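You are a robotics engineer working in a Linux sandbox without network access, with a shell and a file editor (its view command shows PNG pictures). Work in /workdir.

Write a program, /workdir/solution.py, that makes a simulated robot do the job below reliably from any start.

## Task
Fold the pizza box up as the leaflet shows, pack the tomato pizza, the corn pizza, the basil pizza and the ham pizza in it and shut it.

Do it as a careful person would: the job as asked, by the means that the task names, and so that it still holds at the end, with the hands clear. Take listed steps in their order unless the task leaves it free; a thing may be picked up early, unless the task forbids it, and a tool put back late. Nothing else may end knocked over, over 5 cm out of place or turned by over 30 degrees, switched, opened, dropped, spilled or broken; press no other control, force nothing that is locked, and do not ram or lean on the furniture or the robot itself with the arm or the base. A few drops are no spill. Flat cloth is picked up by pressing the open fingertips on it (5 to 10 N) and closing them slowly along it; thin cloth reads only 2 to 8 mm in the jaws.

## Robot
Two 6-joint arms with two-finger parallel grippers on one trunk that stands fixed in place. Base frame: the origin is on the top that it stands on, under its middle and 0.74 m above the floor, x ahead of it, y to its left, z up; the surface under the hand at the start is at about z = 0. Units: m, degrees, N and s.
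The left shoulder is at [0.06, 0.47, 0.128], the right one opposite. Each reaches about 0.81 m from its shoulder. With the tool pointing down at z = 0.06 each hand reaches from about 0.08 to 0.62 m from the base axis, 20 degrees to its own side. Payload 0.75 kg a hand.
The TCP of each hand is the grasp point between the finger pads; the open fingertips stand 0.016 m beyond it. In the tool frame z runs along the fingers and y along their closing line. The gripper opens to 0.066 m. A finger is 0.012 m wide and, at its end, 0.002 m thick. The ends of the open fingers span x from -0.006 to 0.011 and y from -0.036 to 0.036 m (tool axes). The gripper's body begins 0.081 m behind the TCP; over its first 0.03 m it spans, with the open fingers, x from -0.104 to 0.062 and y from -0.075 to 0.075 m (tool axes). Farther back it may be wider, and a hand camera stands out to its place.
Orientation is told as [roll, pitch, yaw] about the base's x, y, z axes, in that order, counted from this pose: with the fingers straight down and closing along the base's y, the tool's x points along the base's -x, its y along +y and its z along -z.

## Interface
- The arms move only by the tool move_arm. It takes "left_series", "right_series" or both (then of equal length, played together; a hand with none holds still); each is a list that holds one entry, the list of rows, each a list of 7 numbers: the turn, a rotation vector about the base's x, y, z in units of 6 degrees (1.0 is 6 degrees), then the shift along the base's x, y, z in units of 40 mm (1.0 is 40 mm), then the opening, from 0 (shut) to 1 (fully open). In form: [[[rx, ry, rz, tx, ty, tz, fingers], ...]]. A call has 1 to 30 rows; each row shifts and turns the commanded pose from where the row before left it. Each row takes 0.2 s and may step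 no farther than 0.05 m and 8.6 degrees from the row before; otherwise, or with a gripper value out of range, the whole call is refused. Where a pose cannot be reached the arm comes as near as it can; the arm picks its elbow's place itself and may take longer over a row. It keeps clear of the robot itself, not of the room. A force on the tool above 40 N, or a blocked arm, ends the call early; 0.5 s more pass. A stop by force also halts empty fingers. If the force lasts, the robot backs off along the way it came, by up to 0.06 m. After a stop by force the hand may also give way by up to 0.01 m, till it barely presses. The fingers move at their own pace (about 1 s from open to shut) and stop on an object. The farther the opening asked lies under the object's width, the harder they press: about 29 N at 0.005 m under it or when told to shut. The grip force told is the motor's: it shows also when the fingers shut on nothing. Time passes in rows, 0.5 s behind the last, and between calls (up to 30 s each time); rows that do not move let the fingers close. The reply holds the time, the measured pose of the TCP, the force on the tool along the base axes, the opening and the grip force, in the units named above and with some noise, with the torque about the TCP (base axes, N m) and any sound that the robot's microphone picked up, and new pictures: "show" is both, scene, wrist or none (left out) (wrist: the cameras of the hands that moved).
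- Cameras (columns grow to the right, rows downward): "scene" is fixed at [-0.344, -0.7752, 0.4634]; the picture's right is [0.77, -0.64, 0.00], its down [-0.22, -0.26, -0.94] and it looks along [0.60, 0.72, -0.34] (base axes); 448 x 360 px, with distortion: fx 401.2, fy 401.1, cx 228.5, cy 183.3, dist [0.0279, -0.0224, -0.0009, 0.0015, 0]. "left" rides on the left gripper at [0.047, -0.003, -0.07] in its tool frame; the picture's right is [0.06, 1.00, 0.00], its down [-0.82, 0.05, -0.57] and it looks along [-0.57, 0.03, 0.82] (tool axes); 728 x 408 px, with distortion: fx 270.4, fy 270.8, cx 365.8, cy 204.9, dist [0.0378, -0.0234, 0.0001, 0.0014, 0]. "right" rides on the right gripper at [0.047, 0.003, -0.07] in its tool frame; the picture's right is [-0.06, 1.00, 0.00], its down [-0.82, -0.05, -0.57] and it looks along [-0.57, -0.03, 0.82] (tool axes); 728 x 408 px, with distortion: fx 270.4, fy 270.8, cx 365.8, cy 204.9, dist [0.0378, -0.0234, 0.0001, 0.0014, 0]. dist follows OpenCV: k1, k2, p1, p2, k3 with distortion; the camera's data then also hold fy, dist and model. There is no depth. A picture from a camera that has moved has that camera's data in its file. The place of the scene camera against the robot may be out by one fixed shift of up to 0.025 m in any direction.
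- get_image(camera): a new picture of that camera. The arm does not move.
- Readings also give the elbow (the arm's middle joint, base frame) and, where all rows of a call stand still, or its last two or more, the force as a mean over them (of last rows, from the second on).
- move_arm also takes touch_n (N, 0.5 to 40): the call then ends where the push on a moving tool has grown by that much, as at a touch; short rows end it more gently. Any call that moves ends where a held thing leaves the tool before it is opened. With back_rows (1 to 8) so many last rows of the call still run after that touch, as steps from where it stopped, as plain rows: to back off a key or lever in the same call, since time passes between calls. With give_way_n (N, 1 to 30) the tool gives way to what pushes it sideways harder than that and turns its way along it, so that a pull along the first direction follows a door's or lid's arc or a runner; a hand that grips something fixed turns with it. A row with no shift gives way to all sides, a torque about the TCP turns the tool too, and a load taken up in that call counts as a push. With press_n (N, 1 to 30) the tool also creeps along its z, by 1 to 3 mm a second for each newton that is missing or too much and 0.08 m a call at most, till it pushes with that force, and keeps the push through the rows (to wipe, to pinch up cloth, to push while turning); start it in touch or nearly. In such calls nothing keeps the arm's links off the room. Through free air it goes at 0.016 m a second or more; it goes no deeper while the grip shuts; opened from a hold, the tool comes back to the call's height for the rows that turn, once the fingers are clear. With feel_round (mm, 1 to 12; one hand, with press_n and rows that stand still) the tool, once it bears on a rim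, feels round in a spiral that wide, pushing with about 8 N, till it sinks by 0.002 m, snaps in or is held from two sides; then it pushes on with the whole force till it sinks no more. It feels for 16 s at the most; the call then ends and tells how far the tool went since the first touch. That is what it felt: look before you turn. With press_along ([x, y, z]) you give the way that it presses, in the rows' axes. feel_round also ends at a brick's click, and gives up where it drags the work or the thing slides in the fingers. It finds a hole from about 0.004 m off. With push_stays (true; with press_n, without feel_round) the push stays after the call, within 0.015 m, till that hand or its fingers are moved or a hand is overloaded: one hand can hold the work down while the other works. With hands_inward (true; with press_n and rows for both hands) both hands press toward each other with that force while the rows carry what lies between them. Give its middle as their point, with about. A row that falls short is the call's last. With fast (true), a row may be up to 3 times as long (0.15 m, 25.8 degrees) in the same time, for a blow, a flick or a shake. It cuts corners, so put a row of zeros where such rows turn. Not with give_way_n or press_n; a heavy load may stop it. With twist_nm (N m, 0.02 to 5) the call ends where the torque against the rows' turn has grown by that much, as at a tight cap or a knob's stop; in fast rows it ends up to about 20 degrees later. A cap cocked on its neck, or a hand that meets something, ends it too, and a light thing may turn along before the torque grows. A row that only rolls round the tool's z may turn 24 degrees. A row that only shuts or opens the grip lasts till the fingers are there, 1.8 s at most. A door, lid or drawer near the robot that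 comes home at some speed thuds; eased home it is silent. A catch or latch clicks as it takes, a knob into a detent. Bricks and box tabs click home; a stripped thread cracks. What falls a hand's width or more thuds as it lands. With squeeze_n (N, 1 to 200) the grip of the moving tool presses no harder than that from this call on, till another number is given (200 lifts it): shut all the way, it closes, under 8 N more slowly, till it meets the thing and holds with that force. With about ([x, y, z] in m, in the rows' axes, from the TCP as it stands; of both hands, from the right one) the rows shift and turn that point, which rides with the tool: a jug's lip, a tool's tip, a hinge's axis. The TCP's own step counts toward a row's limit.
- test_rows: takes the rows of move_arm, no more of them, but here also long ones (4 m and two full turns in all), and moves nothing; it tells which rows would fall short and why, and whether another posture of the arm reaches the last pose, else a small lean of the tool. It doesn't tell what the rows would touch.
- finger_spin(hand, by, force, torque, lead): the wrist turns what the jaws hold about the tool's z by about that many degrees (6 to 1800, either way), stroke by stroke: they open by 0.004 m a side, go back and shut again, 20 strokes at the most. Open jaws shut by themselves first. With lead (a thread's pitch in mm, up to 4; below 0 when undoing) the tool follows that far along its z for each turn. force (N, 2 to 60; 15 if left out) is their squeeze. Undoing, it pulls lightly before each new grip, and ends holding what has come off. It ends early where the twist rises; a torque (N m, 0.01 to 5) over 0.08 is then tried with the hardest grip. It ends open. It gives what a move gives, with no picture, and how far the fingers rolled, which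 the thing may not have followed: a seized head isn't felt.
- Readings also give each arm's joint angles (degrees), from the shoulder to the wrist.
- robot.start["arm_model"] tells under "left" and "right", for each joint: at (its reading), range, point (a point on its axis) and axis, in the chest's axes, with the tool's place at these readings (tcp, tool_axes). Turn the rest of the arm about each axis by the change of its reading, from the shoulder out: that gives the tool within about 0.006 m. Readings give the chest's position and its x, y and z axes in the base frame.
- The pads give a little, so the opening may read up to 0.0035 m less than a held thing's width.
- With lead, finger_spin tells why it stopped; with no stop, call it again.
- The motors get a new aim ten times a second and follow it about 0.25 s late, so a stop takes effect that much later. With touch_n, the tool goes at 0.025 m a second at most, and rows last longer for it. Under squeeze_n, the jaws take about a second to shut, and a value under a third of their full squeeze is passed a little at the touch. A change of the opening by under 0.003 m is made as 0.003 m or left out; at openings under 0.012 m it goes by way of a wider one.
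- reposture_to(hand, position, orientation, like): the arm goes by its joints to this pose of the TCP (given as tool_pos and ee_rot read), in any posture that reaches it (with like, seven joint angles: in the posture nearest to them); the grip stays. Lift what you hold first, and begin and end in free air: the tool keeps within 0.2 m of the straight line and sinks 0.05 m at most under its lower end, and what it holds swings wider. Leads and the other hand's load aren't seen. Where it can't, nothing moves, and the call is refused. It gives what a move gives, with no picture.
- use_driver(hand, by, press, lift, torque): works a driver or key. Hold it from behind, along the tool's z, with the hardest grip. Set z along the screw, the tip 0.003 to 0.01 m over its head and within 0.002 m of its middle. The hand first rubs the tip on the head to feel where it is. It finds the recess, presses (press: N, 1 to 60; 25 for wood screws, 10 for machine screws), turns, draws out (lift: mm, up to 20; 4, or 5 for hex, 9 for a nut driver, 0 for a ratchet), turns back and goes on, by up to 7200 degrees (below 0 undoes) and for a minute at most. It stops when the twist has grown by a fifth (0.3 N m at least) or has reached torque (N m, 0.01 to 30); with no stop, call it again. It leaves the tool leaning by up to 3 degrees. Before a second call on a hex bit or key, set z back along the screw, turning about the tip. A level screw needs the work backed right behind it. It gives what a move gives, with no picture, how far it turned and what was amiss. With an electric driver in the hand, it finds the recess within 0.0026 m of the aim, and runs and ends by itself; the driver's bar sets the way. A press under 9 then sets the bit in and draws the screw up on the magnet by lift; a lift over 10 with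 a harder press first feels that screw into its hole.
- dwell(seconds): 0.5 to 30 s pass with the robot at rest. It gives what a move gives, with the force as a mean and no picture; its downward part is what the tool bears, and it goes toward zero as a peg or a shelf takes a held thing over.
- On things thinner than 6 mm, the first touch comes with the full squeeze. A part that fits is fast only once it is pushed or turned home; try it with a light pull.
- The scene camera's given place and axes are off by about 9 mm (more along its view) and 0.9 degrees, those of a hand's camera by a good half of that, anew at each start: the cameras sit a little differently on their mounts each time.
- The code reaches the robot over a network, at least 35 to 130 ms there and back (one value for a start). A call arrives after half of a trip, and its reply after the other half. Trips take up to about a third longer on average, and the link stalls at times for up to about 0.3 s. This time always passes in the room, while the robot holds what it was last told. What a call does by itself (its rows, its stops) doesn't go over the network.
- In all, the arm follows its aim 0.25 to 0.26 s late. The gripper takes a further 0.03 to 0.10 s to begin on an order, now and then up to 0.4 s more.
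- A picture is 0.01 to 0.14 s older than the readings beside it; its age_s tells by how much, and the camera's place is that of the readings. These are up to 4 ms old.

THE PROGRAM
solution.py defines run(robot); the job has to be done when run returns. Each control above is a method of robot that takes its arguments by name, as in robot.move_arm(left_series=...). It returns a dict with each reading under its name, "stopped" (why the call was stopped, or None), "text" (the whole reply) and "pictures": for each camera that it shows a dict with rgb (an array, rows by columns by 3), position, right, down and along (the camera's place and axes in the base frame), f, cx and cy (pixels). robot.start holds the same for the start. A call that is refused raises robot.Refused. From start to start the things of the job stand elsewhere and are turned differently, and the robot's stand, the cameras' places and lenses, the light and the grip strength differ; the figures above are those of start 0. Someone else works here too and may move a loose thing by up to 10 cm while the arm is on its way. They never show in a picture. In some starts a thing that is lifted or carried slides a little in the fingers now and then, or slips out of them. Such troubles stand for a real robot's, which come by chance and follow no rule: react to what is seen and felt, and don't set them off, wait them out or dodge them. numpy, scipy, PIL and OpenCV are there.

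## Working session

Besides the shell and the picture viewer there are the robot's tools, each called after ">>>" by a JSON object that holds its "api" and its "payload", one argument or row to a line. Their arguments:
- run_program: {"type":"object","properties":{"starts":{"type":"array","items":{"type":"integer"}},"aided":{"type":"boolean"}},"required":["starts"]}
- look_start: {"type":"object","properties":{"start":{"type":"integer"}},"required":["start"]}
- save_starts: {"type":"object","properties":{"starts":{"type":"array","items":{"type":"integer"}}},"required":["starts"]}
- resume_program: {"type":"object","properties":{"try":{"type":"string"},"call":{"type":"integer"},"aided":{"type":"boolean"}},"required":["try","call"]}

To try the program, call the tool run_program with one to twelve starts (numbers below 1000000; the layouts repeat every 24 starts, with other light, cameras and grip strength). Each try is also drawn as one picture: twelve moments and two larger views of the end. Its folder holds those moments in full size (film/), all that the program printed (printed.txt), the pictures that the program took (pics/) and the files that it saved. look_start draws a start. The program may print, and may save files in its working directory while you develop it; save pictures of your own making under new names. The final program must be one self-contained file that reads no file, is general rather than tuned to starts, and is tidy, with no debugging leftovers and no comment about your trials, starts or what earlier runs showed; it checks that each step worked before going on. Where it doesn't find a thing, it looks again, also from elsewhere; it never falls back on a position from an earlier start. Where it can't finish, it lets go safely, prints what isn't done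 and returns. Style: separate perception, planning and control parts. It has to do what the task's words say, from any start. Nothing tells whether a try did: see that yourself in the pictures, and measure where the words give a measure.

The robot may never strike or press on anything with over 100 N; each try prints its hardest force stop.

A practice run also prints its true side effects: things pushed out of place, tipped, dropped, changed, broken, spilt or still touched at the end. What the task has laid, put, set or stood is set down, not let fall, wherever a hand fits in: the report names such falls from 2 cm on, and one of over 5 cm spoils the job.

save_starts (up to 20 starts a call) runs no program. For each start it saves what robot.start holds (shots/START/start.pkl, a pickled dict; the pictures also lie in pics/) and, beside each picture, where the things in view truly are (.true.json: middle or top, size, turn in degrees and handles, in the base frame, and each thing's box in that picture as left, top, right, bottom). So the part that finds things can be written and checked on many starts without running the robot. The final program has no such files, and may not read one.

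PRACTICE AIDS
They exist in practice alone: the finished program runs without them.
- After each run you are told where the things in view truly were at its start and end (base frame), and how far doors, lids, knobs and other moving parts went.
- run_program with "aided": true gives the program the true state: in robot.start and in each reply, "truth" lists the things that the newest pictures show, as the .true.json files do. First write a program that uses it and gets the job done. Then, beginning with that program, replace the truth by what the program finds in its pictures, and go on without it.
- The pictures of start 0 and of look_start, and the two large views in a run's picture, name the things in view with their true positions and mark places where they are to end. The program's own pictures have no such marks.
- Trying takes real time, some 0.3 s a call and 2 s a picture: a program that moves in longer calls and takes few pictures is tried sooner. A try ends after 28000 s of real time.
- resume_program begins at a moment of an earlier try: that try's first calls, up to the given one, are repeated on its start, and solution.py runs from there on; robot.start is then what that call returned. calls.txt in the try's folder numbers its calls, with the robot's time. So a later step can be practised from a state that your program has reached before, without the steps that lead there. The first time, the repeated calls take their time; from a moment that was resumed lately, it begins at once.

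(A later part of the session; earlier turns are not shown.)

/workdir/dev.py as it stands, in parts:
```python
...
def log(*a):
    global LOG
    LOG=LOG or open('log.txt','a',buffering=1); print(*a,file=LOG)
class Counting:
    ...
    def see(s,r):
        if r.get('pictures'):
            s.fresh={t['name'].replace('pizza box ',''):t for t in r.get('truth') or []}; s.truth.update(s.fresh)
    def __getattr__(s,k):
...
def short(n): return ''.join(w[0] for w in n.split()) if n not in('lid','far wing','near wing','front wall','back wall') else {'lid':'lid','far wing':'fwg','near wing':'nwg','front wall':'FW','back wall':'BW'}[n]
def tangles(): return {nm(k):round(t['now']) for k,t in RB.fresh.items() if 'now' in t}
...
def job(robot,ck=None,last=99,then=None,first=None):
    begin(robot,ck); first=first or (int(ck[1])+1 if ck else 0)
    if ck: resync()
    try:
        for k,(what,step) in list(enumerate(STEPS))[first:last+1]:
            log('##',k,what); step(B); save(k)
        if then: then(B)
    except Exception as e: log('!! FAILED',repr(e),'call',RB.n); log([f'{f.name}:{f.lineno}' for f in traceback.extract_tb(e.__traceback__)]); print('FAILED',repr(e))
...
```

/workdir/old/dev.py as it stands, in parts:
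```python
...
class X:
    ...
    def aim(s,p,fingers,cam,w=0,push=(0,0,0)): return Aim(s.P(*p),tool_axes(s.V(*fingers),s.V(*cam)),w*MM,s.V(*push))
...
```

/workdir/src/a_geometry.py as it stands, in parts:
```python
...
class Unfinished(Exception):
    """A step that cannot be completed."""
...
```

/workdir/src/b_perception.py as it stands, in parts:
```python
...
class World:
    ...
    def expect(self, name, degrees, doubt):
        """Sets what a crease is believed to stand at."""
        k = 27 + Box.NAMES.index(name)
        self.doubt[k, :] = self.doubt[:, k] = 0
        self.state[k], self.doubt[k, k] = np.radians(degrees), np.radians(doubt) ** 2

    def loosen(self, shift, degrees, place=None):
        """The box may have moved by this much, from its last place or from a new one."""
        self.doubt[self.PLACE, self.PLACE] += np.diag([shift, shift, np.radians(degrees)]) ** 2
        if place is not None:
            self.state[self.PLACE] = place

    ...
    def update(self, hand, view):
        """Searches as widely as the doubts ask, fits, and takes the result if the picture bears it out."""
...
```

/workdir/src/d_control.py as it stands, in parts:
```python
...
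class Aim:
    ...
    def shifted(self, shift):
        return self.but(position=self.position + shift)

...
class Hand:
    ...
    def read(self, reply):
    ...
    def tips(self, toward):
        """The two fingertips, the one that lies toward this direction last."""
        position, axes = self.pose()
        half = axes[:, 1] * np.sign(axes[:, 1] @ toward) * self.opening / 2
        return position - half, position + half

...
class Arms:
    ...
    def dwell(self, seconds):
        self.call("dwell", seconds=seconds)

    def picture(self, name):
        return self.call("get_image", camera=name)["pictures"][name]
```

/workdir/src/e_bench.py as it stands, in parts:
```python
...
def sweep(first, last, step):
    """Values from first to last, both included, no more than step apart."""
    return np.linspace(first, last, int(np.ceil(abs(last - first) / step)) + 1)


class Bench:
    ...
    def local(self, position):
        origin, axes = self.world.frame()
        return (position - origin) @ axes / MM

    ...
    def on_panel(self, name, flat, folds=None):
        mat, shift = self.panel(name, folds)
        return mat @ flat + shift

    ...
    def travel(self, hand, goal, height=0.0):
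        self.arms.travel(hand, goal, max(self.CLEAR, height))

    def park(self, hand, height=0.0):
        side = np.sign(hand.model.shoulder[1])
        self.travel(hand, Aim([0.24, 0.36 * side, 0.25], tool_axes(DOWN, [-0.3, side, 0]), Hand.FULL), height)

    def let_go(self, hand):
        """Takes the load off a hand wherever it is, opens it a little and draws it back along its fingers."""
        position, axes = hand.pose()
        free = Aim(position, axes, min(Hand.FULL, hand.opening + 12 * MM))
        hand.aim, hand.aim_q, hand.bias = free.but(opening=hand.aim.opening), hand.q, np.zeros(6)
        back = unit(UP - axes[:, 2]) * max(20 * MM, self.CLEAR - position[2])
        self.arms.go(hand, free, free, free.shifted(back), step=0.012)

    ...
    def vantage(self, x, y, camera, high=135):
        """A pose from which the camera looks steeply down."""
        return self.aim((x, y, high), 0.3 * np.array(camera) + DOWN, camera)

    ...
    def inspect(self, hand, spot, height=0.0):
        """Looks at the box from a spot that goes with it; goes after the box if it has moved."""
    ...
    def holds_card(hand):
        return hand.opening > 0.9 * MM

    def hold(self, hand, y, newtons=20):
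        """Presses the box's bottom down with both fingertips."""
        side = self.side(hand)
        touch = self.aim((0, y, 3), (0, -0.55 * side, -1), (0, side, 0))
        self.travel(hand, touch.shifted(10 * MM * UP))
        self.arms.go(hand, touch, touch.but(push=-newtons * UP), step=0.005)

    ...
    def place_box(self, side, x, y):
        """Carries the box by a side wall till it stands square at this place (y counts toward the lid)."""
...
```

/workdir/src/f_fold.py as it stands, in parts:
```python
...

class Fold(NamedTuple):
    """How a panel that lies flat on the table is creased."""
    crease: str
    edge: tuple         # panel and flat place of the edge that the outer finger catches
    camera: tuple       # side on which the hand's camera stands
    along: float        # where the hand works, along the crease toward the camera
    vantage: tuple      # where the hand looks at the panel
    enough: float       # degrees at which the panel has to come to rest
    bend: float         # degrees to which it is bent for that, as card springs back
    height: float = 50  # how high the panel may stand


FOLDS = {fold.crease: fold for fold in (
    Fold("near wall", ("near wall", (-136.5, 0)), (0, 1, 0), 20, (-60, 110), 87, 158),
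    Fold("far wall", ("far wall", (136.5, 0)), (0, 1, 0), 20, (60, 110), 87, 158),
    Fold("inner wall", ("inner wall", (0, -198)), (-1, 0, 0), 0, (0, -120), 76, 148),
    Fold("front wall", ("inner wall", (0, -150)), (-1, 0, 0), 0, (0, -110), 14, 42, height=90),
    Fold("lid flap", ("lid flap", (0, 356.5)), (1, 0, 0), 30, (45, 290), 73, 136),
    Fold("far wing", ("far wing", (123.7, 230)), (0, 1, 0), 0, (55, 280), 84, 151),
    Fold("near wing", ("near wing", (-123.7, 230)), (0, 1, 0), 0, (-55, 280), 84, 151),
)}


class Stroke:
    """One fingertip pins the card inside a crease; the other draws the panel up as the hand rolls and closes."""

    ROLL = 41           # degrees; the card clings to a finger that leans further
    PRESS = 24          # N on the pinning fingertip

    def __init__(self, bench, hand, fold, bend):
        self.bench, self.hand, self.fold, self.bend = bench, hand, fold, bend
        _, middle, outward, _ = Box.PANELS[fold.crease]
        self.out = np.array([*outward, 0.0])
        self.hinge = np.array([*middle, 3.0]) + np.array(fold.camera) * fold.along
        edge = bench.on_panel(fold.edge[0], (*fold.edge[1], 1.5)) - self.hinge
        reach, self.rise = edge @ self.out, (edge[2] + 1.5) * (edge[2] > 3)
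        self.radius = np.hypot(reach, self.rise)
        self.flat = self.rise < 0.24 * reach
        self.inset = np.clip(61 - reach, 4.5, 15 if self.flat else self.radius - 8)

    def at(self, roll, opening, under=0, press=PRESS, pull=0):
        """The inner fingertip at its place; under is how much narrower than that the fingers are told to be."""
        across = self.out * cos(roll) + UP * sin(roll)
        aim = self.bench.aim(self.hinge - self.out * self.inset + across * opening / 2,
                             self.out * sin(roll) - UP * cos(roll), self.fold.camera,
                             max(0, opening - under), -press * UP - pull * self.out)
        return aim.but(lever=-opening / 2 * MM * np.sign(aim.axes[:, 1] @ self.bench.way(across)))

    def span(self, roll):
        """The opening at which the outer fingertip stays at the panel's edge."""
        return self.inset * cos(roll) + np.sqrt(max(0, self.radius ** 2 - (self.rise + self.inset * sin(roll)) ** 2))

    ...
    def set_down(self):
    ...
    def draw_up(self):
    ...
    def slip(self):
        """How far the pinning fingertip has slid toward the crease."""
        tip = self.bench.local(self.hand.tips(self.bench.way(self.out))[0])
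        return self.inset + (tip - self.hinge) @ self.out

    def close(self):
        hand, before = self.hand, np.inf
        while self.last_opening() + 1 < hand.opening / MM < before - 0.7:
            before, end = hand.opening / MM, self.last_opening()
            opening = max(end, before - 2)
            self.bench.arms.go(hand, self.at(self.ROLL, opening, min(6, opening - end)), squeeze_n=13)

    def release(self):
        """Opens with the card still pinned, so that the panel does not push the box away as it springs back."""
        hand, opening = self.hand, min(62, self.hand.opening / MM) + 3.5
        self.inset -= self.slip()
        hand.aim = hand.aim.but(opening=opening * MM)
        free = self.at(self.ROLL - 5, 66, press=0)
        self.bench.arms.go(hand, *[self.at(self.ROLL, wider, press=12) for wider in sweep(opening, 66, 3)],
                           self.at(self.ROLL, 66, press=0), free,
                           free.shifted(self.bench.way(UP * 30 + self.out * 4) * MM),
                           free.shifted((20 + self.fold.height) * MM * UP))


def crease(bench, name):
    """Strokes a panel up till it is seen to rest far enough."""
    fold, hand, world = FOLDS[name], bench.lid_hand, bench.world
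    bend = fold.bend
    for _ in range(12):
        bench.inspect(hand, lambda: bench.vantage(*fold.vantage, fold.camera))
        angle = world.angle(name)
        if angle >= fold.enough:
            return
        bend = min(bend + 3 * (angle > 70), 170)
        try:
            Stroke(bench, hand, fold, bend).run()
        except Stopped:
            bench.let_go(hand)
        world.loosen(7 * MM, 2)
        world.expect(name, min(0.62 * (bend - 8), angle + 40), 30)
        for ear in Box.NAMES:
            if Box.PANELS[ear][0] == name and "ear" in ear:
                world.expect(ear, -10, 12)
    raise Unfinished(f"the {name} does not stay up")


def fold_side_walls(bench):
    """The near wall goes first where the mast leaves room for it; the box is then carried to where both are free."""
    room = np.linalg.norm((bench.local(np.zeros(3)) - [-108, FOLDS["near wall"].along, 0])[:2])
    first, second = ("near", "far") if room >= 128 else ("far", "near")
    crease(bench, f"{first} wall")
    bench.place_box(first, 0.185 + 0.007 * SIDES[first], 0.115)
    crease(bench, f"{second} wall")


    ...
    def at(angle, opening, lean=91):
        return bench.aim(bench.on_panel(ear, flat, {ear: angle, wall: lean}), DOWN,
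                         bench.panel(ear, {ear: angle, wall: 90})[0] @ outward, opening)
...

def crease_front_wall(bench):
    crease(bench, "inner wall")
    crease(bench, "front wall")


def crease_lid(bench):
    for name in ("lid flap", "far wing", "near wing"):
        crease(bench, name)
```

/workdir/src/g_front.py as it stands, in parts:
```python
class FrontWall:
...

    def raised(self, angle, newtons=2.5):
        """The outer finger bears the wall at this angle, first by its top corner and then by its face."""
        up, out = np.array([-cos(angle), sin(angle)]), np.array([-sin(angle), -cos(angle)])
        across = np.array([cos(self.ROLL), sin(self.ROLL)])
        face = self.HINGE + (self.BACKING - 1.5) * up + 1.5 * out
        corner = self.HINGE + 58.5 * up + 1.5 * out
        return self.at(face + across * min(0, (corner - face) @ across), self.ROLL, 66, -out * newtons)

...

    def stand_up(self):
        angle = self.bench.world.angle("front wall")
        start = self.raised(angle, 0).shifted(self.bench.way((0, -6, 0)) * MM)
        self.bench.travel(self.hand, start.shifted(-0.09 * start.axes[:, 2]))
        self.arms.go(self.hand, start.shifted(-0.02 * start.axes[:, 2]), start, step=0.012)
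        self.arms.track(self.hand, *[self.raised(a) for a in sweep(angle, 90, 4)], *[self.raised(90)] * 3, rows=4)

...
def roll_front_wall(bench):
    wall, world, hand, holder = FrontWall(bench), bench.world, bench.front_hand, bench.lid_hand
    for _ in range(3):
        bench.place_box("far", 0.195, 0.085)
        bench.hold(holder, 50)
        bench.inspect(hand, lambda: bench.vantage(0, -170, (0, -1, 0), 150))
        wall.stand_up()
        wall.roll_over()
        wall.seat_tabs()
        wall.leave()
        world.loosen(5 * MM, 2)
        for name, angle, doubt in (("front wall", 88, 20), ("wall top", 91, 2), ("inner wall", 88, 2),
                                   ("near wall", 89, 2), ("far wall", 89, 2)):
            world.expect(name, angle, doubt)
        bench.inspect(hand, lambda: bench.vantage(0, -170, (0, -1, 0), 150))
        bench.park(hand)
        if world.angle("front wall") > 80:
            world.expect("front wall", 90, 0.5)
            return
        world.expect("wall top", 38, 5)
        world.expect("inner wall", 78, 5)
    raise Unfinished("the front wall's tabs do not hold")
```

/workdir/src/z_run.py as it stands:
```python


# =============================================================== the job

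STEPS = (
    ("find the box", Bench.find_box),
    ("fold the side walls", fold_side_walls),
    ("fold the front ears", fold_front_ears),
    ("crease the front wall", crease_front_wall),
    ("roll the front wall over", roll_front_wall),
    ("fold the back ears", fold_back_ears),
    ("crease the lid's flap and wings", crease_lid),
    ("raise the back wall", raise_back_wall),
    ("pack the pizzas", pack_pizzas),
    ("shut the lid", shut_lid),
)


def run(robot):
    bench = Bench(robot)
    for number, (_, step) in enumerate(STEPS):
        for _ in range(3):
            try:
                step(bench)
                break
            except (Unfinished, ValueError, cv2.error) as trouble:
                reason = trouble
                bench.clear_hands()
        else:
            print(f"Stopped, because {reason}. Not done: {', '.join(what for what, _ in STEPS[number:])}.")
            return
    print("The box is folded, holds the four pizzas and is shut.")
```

View /workdir/tmp/a.png

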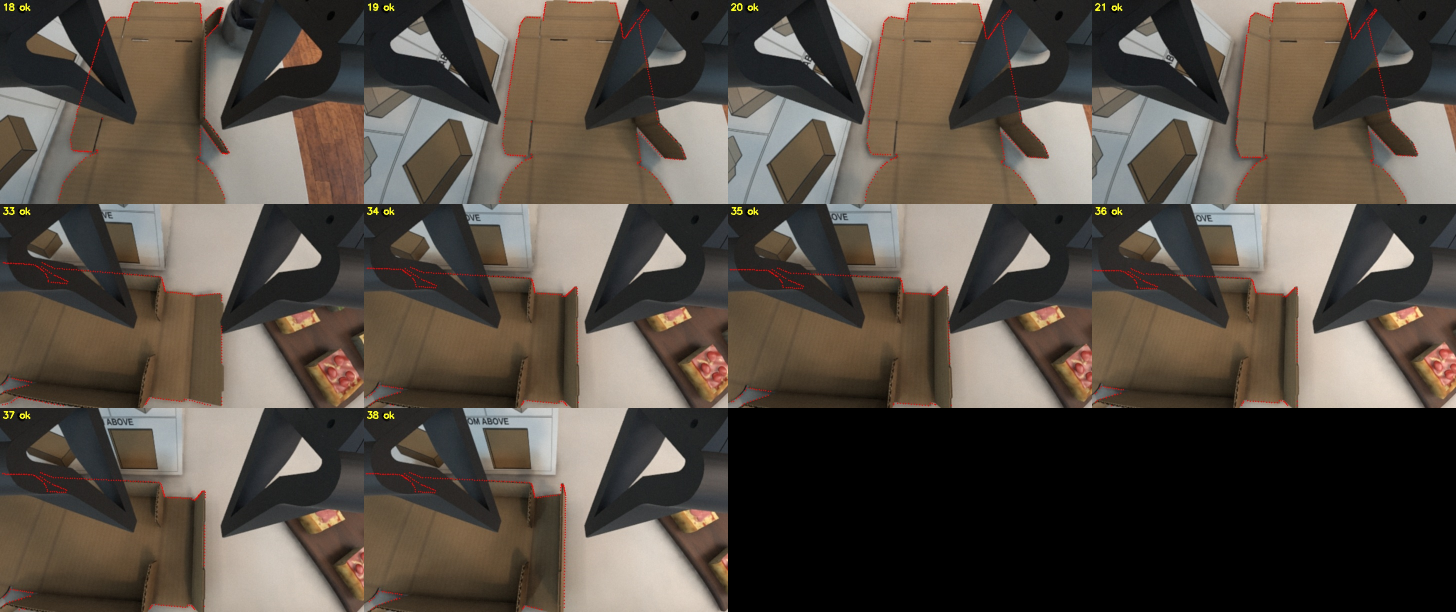

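```bash
cd /workdir && python3 - <<'E'
p='src/f_fold.py'; s=open(p).read()
a=s.index('class Fold('); b=s.index('class Stroke')
s=s[:a]+'''class Fold(NamedTuple):
    """How a panel that lies flat on the table is creased."""
    crease: str
    edge: tuple         # flat place of the edge that the outer finger catches
    camera: tuple       # side on which the hand's camera stands
    along: float        # where the hand works, along the crease toward the camera
    vantage: tuple      # where the hand looks at the standing panel
    enough: float       # degrees at which the panel has to come to rest
    bend: float         # degrees to which it is bent for that, as card springs back


FOLDS = {fold.crease: fold for fold in (
    Fold("near wall", (-136.5, 0), (0, 1, 0), 20, (-60, 110), 87, 158),
    Fold("far wall", (136.5, 0), (0, 1, 0), 20, (60, 110), 87, 158),
    Fold("inner wall", (0, -198), (-1, 0, 0), 0, (0, -120), 75, 148),
    Fold("lid flap", (0, 356.5), (1, 0, 0), 30, (45, 290), 73, 134),
    Fold("far wing", (123.7, 230), (0, 1, 0), 0, (55, 280), 84, 151),
    Fold("near wing", (-123.7, 230), (0, 1, 0), 0, (-55, 280), 84, 151),
)}


'''+s[b:]
s=s.replace("edge = bench.on_panel(fold.edge[0], (*fold.edge[1], 1.5)) - self.hinge","edge = bench.on_panel(fold.crease, (*fold.edge, 1.5)) - self.hinge")
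s=s.replace("free.shifted((20 + self.fold.height) * MM * UP))","free.shifted(70 * MM * UP))")
s=s.replace('''        self.flat = self.rise < 0.24 * reach
''','''        self.flat = self.rise < 0.24 * reach
        self.steep = self.rise > self.radius - 25
''')
a=s.index('def crease('); b=s.index('def fold_side_walls')
s=s[:a]+'''def crease(bench, name):
    """Strokes a panel up till it is seen to rest far enough; a low panel shows its angle only from above its edge."""
    fold, hand, world = FOLDS[name], bench.lid_hand, bench.world
    bend, outward = fold.bend, np.array(Box.PANELS[name][2])
    spot = lambda: bench.vantage(*(fold.vantage + 50 * outward * (world.angle(name) < 50)), fold.camera)
    for _ in range(14):
        bench.inspect(hand, spot)
        angle = world.angle(name)
        if angle >= fold.enough:
            return
        bend = min(bend + 3 * (angle > 70), 170)
        stroke = Stroke(bench, hand, fold, bend)
        try:
            stroke.run()
        except Stopped:
            bench.let_go(hand)
        world.loosen(7 * MM, 2)
        world.expect(name, *((min(0.62 * (bend - 8), angle + 40), 30) if stroke.steep else (angle + 15, 15)))
        for ear in Box.NAMES:
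            if Box.PANELS[ear][0] == name and "ear" in ear:
                world.expect(ear, *((-10, 12) if stroke.steep else (0, 3)))
    raise Unfinished(f"the {name} does not stay up")


'''+s[b:]
s=s.replace('''def crease_front_wall(bench):
    crease(bench, "inner wall")
    crease(bench, "front wall")
''','''def crease_inner_wall(bench):
    crease(bench, "inner wall")
''')
open(p,'w').write(s)
p='src/z_run.py'; s=open(p).read()
s=s.replace('("crease the front wall", crease_front_wall)','("crease the inner wall", crease_inner_wall)'); open(p,'w').write(s)

p='src/g_front.py'; s=open(p).read()
s=s.replace('''    def raised(self, angle''','''    def lifted(self, angle, opening, back=0):
        """The fingers on both sides of the standing inner wall, with the front wall this far off the table."""
        lean = 0.35 * angle
        fingers = np.array([0, -sin(lean), -cos(lean)])
        folds = {"front wall": angle, "wall top": 0, "inner wall": 90 + lean - angle}
        return self.bench.aim(self.bench.on_panel("inner wall", (0, -178, 1.5), folds) - back * fingers,
                              fingers, (-1, 0, 0), opening)

    def raised(self, angle''')
s=s.replace('''    def stand_up(self):''','''    def see(self):
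        self.bench.inspect(self.hand, lambda: self.bench.vantage(0, -170, (0, -1, 0), 150))

    def prise(self):
        """Lifts the front wall by the inner wall, till it rests high enough for a finger to pass under it."""
        arms, hand, world = self.arms, self.hand, self.bench.world
        for bend in (42, 46, 50):
            angle = world.angle("front wall")
            if angle >= 14:
                return
            self.bench.travel(hand, self.lifted(angle, 50, 35))
            arms.go(hand, self.lifted(angle, 50), step=0.01)
            arms.go(hand, self.lifted(angle, 0), self.lifted(angle, 0), squeeze_n=20)
            if self.bench.holds_card(hand):
                arms.go(hand, *[self.lifted(up, 0) for up in sweep(angle, bend, 3)])
                arms.dwell(8)
                arms.go(hand, *[self.lifted(down, 0) for down in sweep(bend, 22, 3)])
            free = hand.aim.but(opening=50 * MM)
            arms.go(hand, free, free.shifted(-0.04 * free.axes[:, 2]), step=0.012)
            world.expect("front wall", 20, 10)
            world.expect("inner wall", world.angle("inner wall"), 5)
            self.see()
        raise Unfinished("the front wall does not stay off the table")

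    def stand_up(self):''')
s=s.replace('''        bench.hold(holder, 50)
        bench.inspect(hand, lambda: bench.vantage(0, -170, (0, -1, 0), 150))
''','''        bench.hold(holder, 60)
        wall.see()
        wall.prise()
''').replace('''        bench.inspect(hand, lambda: bench.vantage(0, -170, (0, -1, 0), 150))
        bench.park(hand)''','''        wall.see()
        bench.park(hand)''')
open(p,'w').write(s)
E
cat > solution.py <<'E'
import sys; sys.path.insert(0,'/workdir')
import dev
from dev import *
V={}
def note(s,tag):
    b=s.bench; b.arms.picture(s.hand.name); T=tangles(); h=s.hand; tips=[b.local(t) for t in h.tips(b.way(s.out))]
    V['line']+=f" |{tag} a{T.get(s.fold.crease)} w{h.opening*1000:.0f} g{h.grip:.0f} s{s.slip():.0f} z{tips[0][2]:.0f}"
def run_(s):
    arms,hand=s.bench.arms,s.hand; V['line']=f'T {short(s.fold.crease)} d{s.inset:.0f} h{s.rise:.0f}'
    s.set_down()
    if s.steep:
        s.draw_up(); note(s,'up'); s.close(); note(s,'cl')
    elif s.flat:
        opening=s.span(0); first,pull=(-np.degrees(3.2/opening),7*V['flat']/16)
        arms.go(hand,s.at(0,66),s.at(first,66),*[s.at(first,opening,1)]*2,squeeze_n=V['flat'])
        arms.go(hand,*[s.at(first,opening,8,pull=pull)]*2); note(s,'0')
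        slack=hand.opening/MM-opening
        arms.go(hand,*[s.at(r,s.span(r)+slack,12+max(0,slack),pull=pull*(r<30)) for r in (*np.arange(first + 1, 18, 1.5), *sweep(18, s.ROLL, 2))]); note(s,41)
    else:
        opening=s.span(0)
        arms.go(hand,s.at(0,66),s.at(0,66),*[s.at(0,opening,1)]*2,squeeze_n=V['sq'])
        arms.go(hand,*[s.at(0,opening,8)]*2); note(s,'0')
        for before,roll in zip((0,12,24),(12,24,41)):
            opening=hand.opening/MM+max(-6,s.span(roll)-s.span(before))
            arms.go(hand,s.at(roll,opening,6),degrees=3); note(s,roll)
    log(V['line']); arms.dwell(6); s.release()
Stroke.run=run_
def run(robot):
    x=[t for t in robot.start['truth'] if t['name']=='pizza box'][0]['centre']
    V.update(dict(sq=5,flat=9) if x[0]>.1825 else dict(sq=7,flat=16)); log('T',V)
    def more(b):
        crease(b,'inner wall'); b.place_box("near",0.195,0.025); crease_lid(b)
    job(robot,last=1,then=more)
E
timeout 550 python3 mock.py 2>&1 | tail -5
```

```text
(no output)
```

```bash
cd /workdir; cat solution.py; wc -l src/*.py; cat dev.py
```

```text
import sys; sys.path.insert(0,'/workdir')
import dev
from dev import *
V={}
def note(s,tag):
    b=s.bench; b.arms.picture(s.hand.name); T=tangles(); h=s.hand; tips=[b.local(t) for t in h.tips(b.way(s.out))]
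    V['line']+=f" |{tag} a{T.get(s.fold.crease)} w{h.opening*1000:.0f} g{h.grip:.0f} s{s.slip():.0f} z{tips[0][2]:.0f}"
def run_(s):
    arms,hand=s.bench.arms,s.hand; V['line']=f'T {short(s.fold.crease)} d{s.inset:.0f} h{s.rise:.0f}'
    s.set_down()
    if s.steep:
        s.draw_up(); note(s,'up'); s.close(); note(s,'cl')
    elif s.flat:
        opening=s.span(0); first,pull=(-np.degrees(3.2/opening),7*V['flat']/16)
        arms.go(hand,s.at(0,66),s.at(first,66),*[s.at(first,opening,1)]*2,squeeze_n=V['flat'])
        arms.go(hand,*[s.at(first,opening,8,pull=pull)]*2); note(s,'0')
        slack=hand.opening/MM-opening
        arms.go(hand,*[s.at(r,s.span(r)+slack,12+max(0,slack),pull=pull*(r<30)) for r in (*np.arange(first + 1, 18, 1.5), *sweep(18, s.ROLL, 2))]); note(s,41)
    else:
        opening=s.span(0)
        arms.go(hand,s.at(0,66),s.at(0,66),*[s.at(0,opening,1)]*2,squeeze_n=V['sq'])
        arms.go(hand,*[s.at(0,opening,8)]*2); note(s,'0')
        for before,roll in zip((0,12,24),(12,24,41)):
            opening=hand.opening/MM+max(-6,s.span(roll)-s.span(before))
            arms.go(hand,s.at(roll,opening,6),degrees=3); note(s,roll)
    log(V['line']); arms.dwell(6); s.release()
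Stroke.run=run_
def run(robot):
    x=[t for t in robot.start['truth'] if t['name']=='pizza box'][0]['centre']
    V.update(dict(sq=5,flat=9) if x[0]>.1825 else dict(sq=7,flat=16)); log('T',V)
    def more(b):
        crease(b,'inner wall'); b.place_box("near",0.195,0.025); crease_lid(b)
    job(robot,last=1,then=more)
  145 src/a_geometry.py
  105 src/a_model.py
  355 src/b_perception.py
   65 src/c_pizza.py
  233 src/d_control.py
  214 src/e_bench.py
  214 src/f_fold.py
  142 src/g_front.py
  156 src/h_lid.py
  143 src/i_pack.py
   32 src/z_run.py
 1804 total
"""development harness (not part of the solution)"""
import pickle,glob,os,sys,time,traceback
for _f in sorted(glob.glob('/workdir/src/*.py')): exec(compile(open(_f).read(),_f,'exec'))
np.set_printoptions(suppress=True,linewidth=200,precision=1)
LOG=None; B=None; RB=None; K=[0]; VERB=set(); FAILS=[0]
def log(*a):
    global LOG
    LOG=LOG or open('log.txt','a',buffering=1); print(*a,file=LOG)
class Counting:
    def __init__(s,robot,n=0): s.r=robot; s.n=n; s.start=robot.start; s.Refused=robot.Refused; s.truth={}; s.fresh={}; s.see(robot.start)
    def see(s,r):
        if r.get('pictures'):
            s.fresh={t['name'].replace('pizza box ',''):t for t in r.get('truth') or []}; s.truth.update(s.fresh)
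    def __getattr__(s,k):
        def f(**kw):
            r=getattr(s.r,k)(**kw); s.n+=1; s.see(r)
            odd=[l for l in r['text'].split('\n') if not l.startswith(('left_','right_','time','chest','left joints','right joints','taken'))]
            if not r.get('stopped'): odd=[l for l in odd if not l.startswith('stops so far')]
            odd=' | '.join(odd).replace('; the commanded pose is now the measured one','')
            if odd and 'left the tool' not in odd: log('  [call %d]'%s.n,odd[:260])
            return r
        return f
def nm(k):
    a,b=('far','near') if B.lid_side>0 else ('near','far')
    return k.replace('right',a).replace('left',b).replace(' side',' wall').replace('lid wing','wing')
def short(n): return ''.join(w[0] for w in n.split()) if n not in('lid','far wing','near wing','front wall','back wall') else {'lid':'lid','far wing':'fwg','near wing':'nwg','front wall':'FW','back wall':'BW'}[n]
def tangles(): return {nm(k):round(t['now']) for k,t in RB.fresh.items() if 'now' in t}
def boxerr():
    b=RB.fresh.get('pizza box')
    return '' if not b else f"err {(B.local(np.array(b['centre']))-[0,0,2]).round().astype(int)} {(b['yaw']+90-np.degrees(B.world.state[26])+180)%360-180:.0f}"+(f" TILT {b['tilt']}" if b['tilt'] else '')
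def show(pic,name,tag,view=None):
    im=np.ascontiguousarray(pic['rgb'][...,::-1]).copy()
    if view is not None:
        try:
            for p in box_edges(view,B.world.frame(),B.world.angles)[2]: cv2.circle(im,tuple(np.round(p).astype(int)),1,(0,0,255),-1)
        except Exception: pass
    if name!='scene': im=im[::-1,::-1].copy()
    cv2.putText(im,f'{K[0]} {tag}',(5,20),0,.6,(0,255,255),2); cv2.imwrite(f's{K[0]:03d}.jpg',im); K[0]+=1
def who(h): return 'F' if h is B.front_hand else 'L'
def rep(h,tag=''):
    p,R=h.pose(); A=B.world.frame()[1]
    log('   ',tag,who(h),'tip',B.local(p),'miss',h.miss()@A*1000,np.degrees(rotvec(R@h.aim.axes.T))@A,'w',round(h.opening*1000,1),h.grip,'f',h.force@A)
def snap(h,tag='',only=''):
    name=h if isinstance(h,str) else h.name; pic=B.arms.picture(name); show(pic,name,tag)
    log('   snap',K[0]-1,tag,' '.join(f'{short(n)}={v}' for n,v in tangles().items() if v),boxerr()); return pic
_observe=World.observe
def observe(w,hand,pic):
    pickle.dump((w,hand.name,pic,RB.fresh,B.lid_side),open(f'look{K[0]:03d}.pkl','wb')); t=time.time(); r=_observe(w,hand,pic); t=time.time()-t
    show(pic,hand.name,'ok' if r else 'FAIL',w.view(hand,pic)); T=tangles()
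    log(f' look {K[0]-1} c{RB.n}',who(hand),'' if r else 'FAIL',(w.state[24:26]*1000).round().astype(int),round(np.degrees(w.state[26]*B.lid_side)-90),boxerr(),
        ' '.join(f"{short(n)}={round(w.angle(n))}"+(f'/{T[n]}' if n in T and abs(T[n]-w.angle(n))>1.5 else '') for n in Box.NAMES if n in T and (abs(T[n])>1 or abs(w.angle(n))>1.5)),f'{t:.1f}s' if t>3 else '')
    FAILS[0]+=not r
    if FAILS[0]>4: raise RuntimeError('too many failed looks')
    return r
World.observe=observe
_fm=fit_mount
def fit_mount(shots):
    m,q=_fm(shots); log(' mount',(m[0]-shots[0][0].position)*1000,np.degrees(rotvec(m[1]@shots[0][0].axes.T)),round(q,2)); return m,q
_sp=search_place
def search_place(view,place,angles,radius,degrees,*a):
    r=_sp(view,place,angles,radius,degrees,*a)
    if degrees>40: log(' search',r[0]*[1000,1000,57.3],round(r[1],1))
    return r
_touched=World.touched
def touched(w,h,lever,height):
    z=h.pose()[0][2]; _touched(w,h,lever,height); log('    touch dz',round((h.pose()[0][2]-z)*1000,1))
World.touched=touched
def traced(cls,name):
    f=getattr(cls,name)
    def g(s,*a,**k):
        r=f(s,*a,**k)
        if 'stroke' in VERB or name=='close': rep(s.hand,f'{name} d={s.inset:.0f} slip={s.slip():.0f} end={s.last_opening():.0f}')
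        return r
    setattr(cls,name,g)
for _n in ('set_down','draw_up','close'): traced(Stroke,_n)
def save(name):
    B.arms.robot=None; pickle.dump((B,RB.n,RB.truth),open(f'ck_{name}.pkl','wb')); B.arms.robot=RB; log('== checkpoint',name,'call',RB.n)
def begin(robot,ck=None):
    global B,RB
    if ck:
        B,n,T=pickle.load(open(glob.glob(f'/workdir/runs/{ck[0]}*/ck_{ck[1]}.pkl')[0],'rb')); RB=B.arms.robot=Counting(robot,n); RB.truth={**T,**RB.truth}
    else: RB=Counting(robot); B=Bench(RB)
    return B
def resync():
    T={}
    for c in ('scene','left','right'): B.arms.picture(c); T.update(RB.fresh)
    A={nm(k):t['now'] for k,t in T.items() if 'now' in t}; b=T['pizza box']; odd={n:(round(B.world.angle(n)),round(v)) for n,v in A.items() if abs(B.world.angle(n)-v)>4}
    for n in odd: B.world.expect(n,A[n],2)
    e=np.array(b['centre'][:2])-B.world.place[:2]; log('resync',odd,e*1000,'unseen',[n for n in Box.NAMES[1:] if n not in A])
    if np.abs(e).max()>.006: B.world.loosen(.006,2,[*b['centre'][:2],(np.radians(b['yaw']+90)+np.pi)%(2*np.pi)-np.pi])
    for h in B.arms.hands.values(): h.read(RB.r.start); h.was_halted=True
def job(robot,ck=None,last=99,then=None,first=None):
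    begin(robot,ck); first=first or (int(ck[1])+1 if ck else 0)
    if ck: resync()
    try:
        for k,(what,step) in list(enumerate(STEPS))[first:last+1]:
            log('##',k,what); step(B); save(k)
        if then: then(B)
    except Exception as e: log('!! FAILED',repr(e),'call',RB.n); log([f'{f.name}:{f.lineno}' for f in traceback.extract_tb(e.__traceback__)]); print('FAILED',repr(e))
def watched(cls,names,cam=lambda s:B.lid_hand):
    for name in names:
        def mk(f,name):
            def g(s,*a,**k):
                r=f(s,*a,**k); rep(B.front_hand,name); 
                if name in('seat_tabs','leave'): rep(B.lid_hand,name)
                snap(cam(s),name); return r
            return g
        setattr(cls,name,mk(getattr(cls,name),name))
_fp=find_pizza
def find_pizza(view,name,middle,reach):
    p=_fp(view,name,middle,reach)
    if reach<.13:
        t=RB.fresh.get(name+' pizza'); im=view.rgb.clip(0,255).astype(np.uint8); pickle.dump((view,name,middle,t),open(f'pz{K[0]:03d}.pkl','wb'))
        if p:
            c=p.middle+np.array([[1,1,0],[1,-1,0],[-1,-1,0],[-1,1,0]])*.028@turn(UP,p.heading).T; cv2.polylines(im,[np.round(view.project(c)).astype(np.int32)],True,(0,255,255),1)
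        show({'rgb':im},'h',name)
        log(f' pizza {K[0]-1} c{RB.n}',name,None if p is None else (f"at {B.local(p.middle).round()} score {fit_square(view,*p)[0]:.2f}"+('' if not t else f" err {((p.middle-t['centre']-[0,0,.008])*1000).round()} {(p.heading-t['yaw']+45)%90-45:.0f} tilt {t['tilt']}")))
    return p
_holds=Packer.holds
def holds(s):
    r=_holds(s)
    if not r or 'holds' in VERB: rep(s.hand,f'holds {r}')
    return r
Packer.holds=holds

def full(robot):
    """the real run(), with logs"""
    global STEPS,RB
    RB=Counting(robot); t0=time.time(); init=Bench.__init__
    def note(s,r): global B; init(s,r); B=s
    Bench.__init__=note
    def wrap(k,what,step):
        def f(b):
            FAILS[0]=-8; log('##',k,what,'call',RB.n,'t',round(time.time()-t0))
            try: step(b)
            except Exception as e: log('!! FAILED',repr(e),'call',RB.n,[f'{f.name}:{f.lineno}' for f in traceback.extract_tb(e.__traceback__)][1:]); raise
            save(k)
        return f
    STEPS=[(w,wrap(k,w,s)) for k,(w,s) in enumerate(STEPS)]
    try: run_job(RB)
    except Exception as e: print('CRASH',repr(e))
    B.arms.robot=RB; log('end call',RB.n,'t',round(time.time()-t0)); snap('scene','end')
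run_job=run
```

```bash
cd /workdir; cat src/f_fold.py
```

```text
# =============================================================== planning: folding

class Fold(NamedTuple):
    """How a panel that lies flat on the table is creased."""
    crease: str
    edge: tuple         # flat place of the edge that the outer finger catches
    camera: tuple       # side on which the hand's camera stands
    along: float        # where the hand works, along the crease toward the camera
    vantage: tuple      # where the hand looks at the standing panel
    enough: float       # degrees at which the panel has to come to rest
    bend: float         # degrees to which it is bent for that, as card springs back


FOLDS = {fold.crease: fold for fold in (
    Fold("near wall", (-136.5, 0), (0, 1, 0), 20, (-60, 110), 87, 158),
    Fold("far wall", (136.5, 0), (0, 1, 0), 20, (60, 110), 87, 158),
    Fold("inner wall", (0, -198), (-1, 0, 0), 0, (0, -120), 75, 148),
    Fold("lid flap", (0, 356.5), (1, 0, 0), 30, (45, 290), 73, 134),
    Fold("far wing", (123.7, 230), (0, 1, 0), 0, (55, 280), 84, 151),
    Fold("near wing", (-123.7, 230), (0, 1, 0), 0, (-55, 280), 84, 151),
)}


class Stroke:
    """One fingertip pins the card inside a crease; the other draws the panel up as the hand rolls and closes."""

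    ROLL = 41           # degrees; the card clings to a finger that leans further
    PRESS = 24          # N on the pinning fingertip

    def __init__(self, bench, hand, fold, bend):
        self.bench, self.hand, self.fold, self.bend = bench, hand, fold, bend
        _, middle, outward, _ = Box.PANELS[fold.crease]
        self.out = np.array([*outward, 0.0])
        self.hinge = np.array([*middle, 3.0]) + np.array(fold.camera) * fold.along
        edge = bench.on_panel(fold.crease, (*fold.edge, 1.5)) - self.hinge
        reach, self.rise = edge @ self.out, (edge[2] + 1.5) * (edge[2] > 3)
        self.radius = np.hypot(reach, self.rise)
        self.flat = self.rise < 0.24 * reach
        self.steep = self.rise > self.radius - 25
        self.inset = np.clip(61 - reach, 4.5, 15 if self.flat else self.radius - 8)

    def at(self, roll, opening, under=0, press=PRESS, pull=0):
        """The inner fingertip at its place; under is how much narrower than that the fingers are told to be."""
        across = self.out * cos(roll) + UP * sin(roll)
        aim = self.bench.aim(self.hinge - self.out * self.inset + across * opening / 2,
                             self.out * sin(roll) - UP * cos(roll), self.fold.camera,
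                             max(0, opening - under), -press * UP - pull * self.out)
        return aim.but(lever=-opening / 2 * MM * np.sign(aim.axes[:, 1] @ self.bench.way(across)))

    def span(self, roll):
        """The opening at which the outer fingertip stays at the panel's edge."""
        return self.inset * cos(roll) + np.sqrt(max(0, self.radius ** 2 - (self.rise + self.inset * sin(roll)) ** 2))

    def last_opening(self):
        """The opening at which the rolled hand has bent the panel fully."""
        inset = max(3, self.inset - self.slip())
        return (inset * sin(self.bend) + 1.5 * cos(self.bend) + 1.5) / sin(self.bend - self.ROLL)

    def run(self):
        self.set_down()
        self.draw_up()
        if self.bend > 90 and (self.hand.grip > 2 or not self.flat):
            self.close()
        self.bench.arms.dwell(8)
        self.release()

    def set_down(self):
        bench, arms, hand = self.bench, self.bench.arms, self.hand
        over = self.at(0, 66, press=0)
        bench.travel(hand, over.shifted(bench.way(self.out * 6 + UP * 8) * MM))
        arms.settle(hand)
        arms.go(hand, over.shifted(6 * MM * UP), over, self.at(0, 66, press=7), step=0.004)
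        if self.rise > 2.5 or hand.tips(bench.way(self.out))[0][2] < hand.tips(bench.way(self.out))[1][2] + 2 * MM:
            bench.world.touched(hand, hand.aim.lever, Box.CARD)

    def draw_up(self):
        arms, hand, opening = self.bench.arms, self.hand, self.span(0)
        first, pull = (-np.degrees(3.2 / opening), 7) if self.flat else (0, 0)
        arms.go(hand, self.at(0, 66), self.at(first, 66), *[self.at(first, opening, 1)] * 2,
                squeeze_n=16 if self.flat else 10)
        arms.go(hand, *[self.at(first, opening, 8, pull=pull)] * 2)
        if self.flat:
            slack = hand.opening / MM - opening
            arms.go(hand, *[self.at(roll, self.span(roll) + slack, 8 + max(0, slack), pull=pull * (roll < 30))
                            for roll in (*np.arange(first + 1, 18, 1.5), *sweep(18, self.ROLL, 2))])
            return
        for before, roll in zip((first, 12, 24), (12, 24, self.ROLL)):
            opening = max(self.last_opening(), hand.opening / MM + max(-6, self.span(roll) - self.span(before)))
            arms.go(hand, self.at(roll, opening, min(6, opening - self.last_opening())), degrees=3)

    def slip(self):
        """How far the pinning fingertip has slid toward the crease."""
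        tip = self.bench.local(self.hand.tips(self.bench.way(self.out))[0])
        return self.inset + (tip - self.hinge) @ self.out

    def close(self):
        hand, before = self.hand, np.inf
        while self.last_opening() + 1 < hand.opening / MM < before - 0.7:
            before, end = hand.opening / MM, self.last_opening()
            opening = max(end, before - 2)
            self.bench.arms.go(hand, self.at(self.ROLL, opening, min(6, opening - end)), squeeze_n=13)

    def release(self):
        """Opens with the card still pinned, so that the panel does not push the box away as it springs back."""
        hand, opening = self.hand, min(62, self.hand.opening / MM) + 3.5
        self.inset -= self.slip()
        hand.aim = hand.aim.but(opening=opening * MM)
        free = self.at(self.ROLL - 5, 66, press=0)
        self.bench.arms.go(hand, *[self.at(self.ROLL, wider, press=12) for wider in sweep(opening, 66, 3)],
                           self.at(self.ROLL, 66, press=0), free,
                           free.shifted(self.bench.way(UP * 30 + self.out * 4) * MM),
                           free.shifted(70 * MM * UP))


def crease(bench, name):
    """Strokes a panel up till it is seen to rest far enough; a low panel shows its angle only from above its edge."""
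    fold, hand, world = FOLDS[name], bench.lid_hand, bench.world
    bend, outward = fold.bend, np.array(Box.PANELS[name][2])
    spot = lambda: bench.vantage(*(fold.vantage + 50 * outward * (world.angle(name) < 50)), fold.camera)
    for _ in range(14):
        bench.inspect(hand, spot)
        angle = world.angle(name)
        if angle >= fold.enough:
            return
        bend = min(bend + 3 * (angle > 70), 170)
        stroke = Stroke(bench, hand, fold, bend)
        try:
            stroke.run()
        except Stopped:
            bench.let_go(hand)
        world.loosen(7 * MM, 2)
        world.expect(name, *((min(0.62 * (bend - 8), angle + 40), 30) if stroke.steep else (angle + 15, 15)))
        for ear in Box.NAMES:
            if Box.PANELS[ear][0] == name and "ear" in ear:
                world.expect(ear, *((-10, 12) if stroke.steep else (0, 3)))
    raise Unfinished(f"the {name} does not stay up")


def fold_side_walls(bench):
    """The near wall goes first where the mast leaves room for it; the box is then carried to where both are free."""
    room = np.linalg.norm((bench.local(np.zeros(3)) - [-108, FOLDS["near wall"].along, 0])[:2])
    first, second = ("near", "far") if room >= 128 else ("far", "near")
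    crease(bench, f"{first} wall")
    bench.place_box(first, 0.185 + 0.007 * SIDES[first], 0.115)
    crease(bench, f"{second} wall")


def turn_ear(bench, hand, side, end):
    """Takes an ear loosely between the fingers from above and turns it in; tells whether it came along."""
    arms, world, ear, wall = bench.arms, bench.world, f"{side} {end} ear", f"{side} wall"
    outward = np.array([*Box.PANELS[ear][2], 0])
    flat = np.array([116.5 * SIDES[side], 0, 1.5]) + outward * (129 if end == "front" else 126)

    def at(angle, opening, lean=91):
        return bench.aim(bench.on_panel(ear, flat, {ear: angle, wall: lean}), DOWN,
                         bench.panel(ear, {ear: angle, wall: 90})[0] @ outward, opening)
    first, bend, rest = world.angle(ear), 153, 94
    around = at(first, 30, world.angle(wall))
    bench.travel(hand, around.shifted(35 * MM * UP))
    arms.go(hand, around, at(first, 5), step=0.01)
    arms.go(hand, *[at(angle, 5) for angle in sweep(first, bend, 6)])
    arms.dwell(7)
    arms.go(hand, at(bend, 0), at(bend, 0), squeeze_n=12)
    turned = bench.holds_card(hand)
    arms.go(hand, *[at(bend, 9)] * 2, *[at(angle, 9) for angle in sweep(bend - 5, rest, 6)],
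            at(rest, 24), at(rest, 24).shifted(70 * MM * UP))
    world.expect(ear, *((90, 3) if turned else (first, 25)))
    world.expect(wall, world.angle(wall) - 2, 3)
    world.loosen(2 * MM, 1)
    return turned


def fold_ears(bench, end):
    """One hand holds the box down while the other turns both ears at one end in."""
    hand, holder = (bench.front_hand, bench.lid_hand)[::1 if end == "front" else -1]
    way = bench.side(hand)
    bench.inspect(holder, lambda: bench.overview(holder, 100, 130))
    bench.hold(holder, 60 if end == "front" else -30)
    for side in ("far", "near"):
        ear = f"{side} {end} ear"
        if bench.world.angle(ear) > 75:
            continue
        bench.world.expect(ear, bench.world.angle(ear), 10)
        for _ in range(3):
            bench.inspect(hand, lambda: bench.vantage(50 * SIDES[side], 150 * way, (0, way, 0)))
            if turn_ear(bench, hand, side, end):
                break
        else:
            raise Unfinished(f"the {ear} is not caught")
    bench.inspect(hand, lambda: bench.vantage(0, 150 * way, (0, way, 0)))
    bench.park(hand)
    bench.unhold(holder)
    bench.park(holder)


def fold_front_ears(bench):
    bench.place_box("far", 0.195, 0.115)
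    fold_ears(bench, "front")


def fold_back_ears(bench):
    bench.place_box("near", 0.195, 0.025)
    fold_ears(bench, "back")


def crease_inner_wall(bench):
    crease(bench, "inner wall")


def crease_lid(bench):
    for name in ("lid flap", "far wing", "near wing"):
        crease(bench, name)
```

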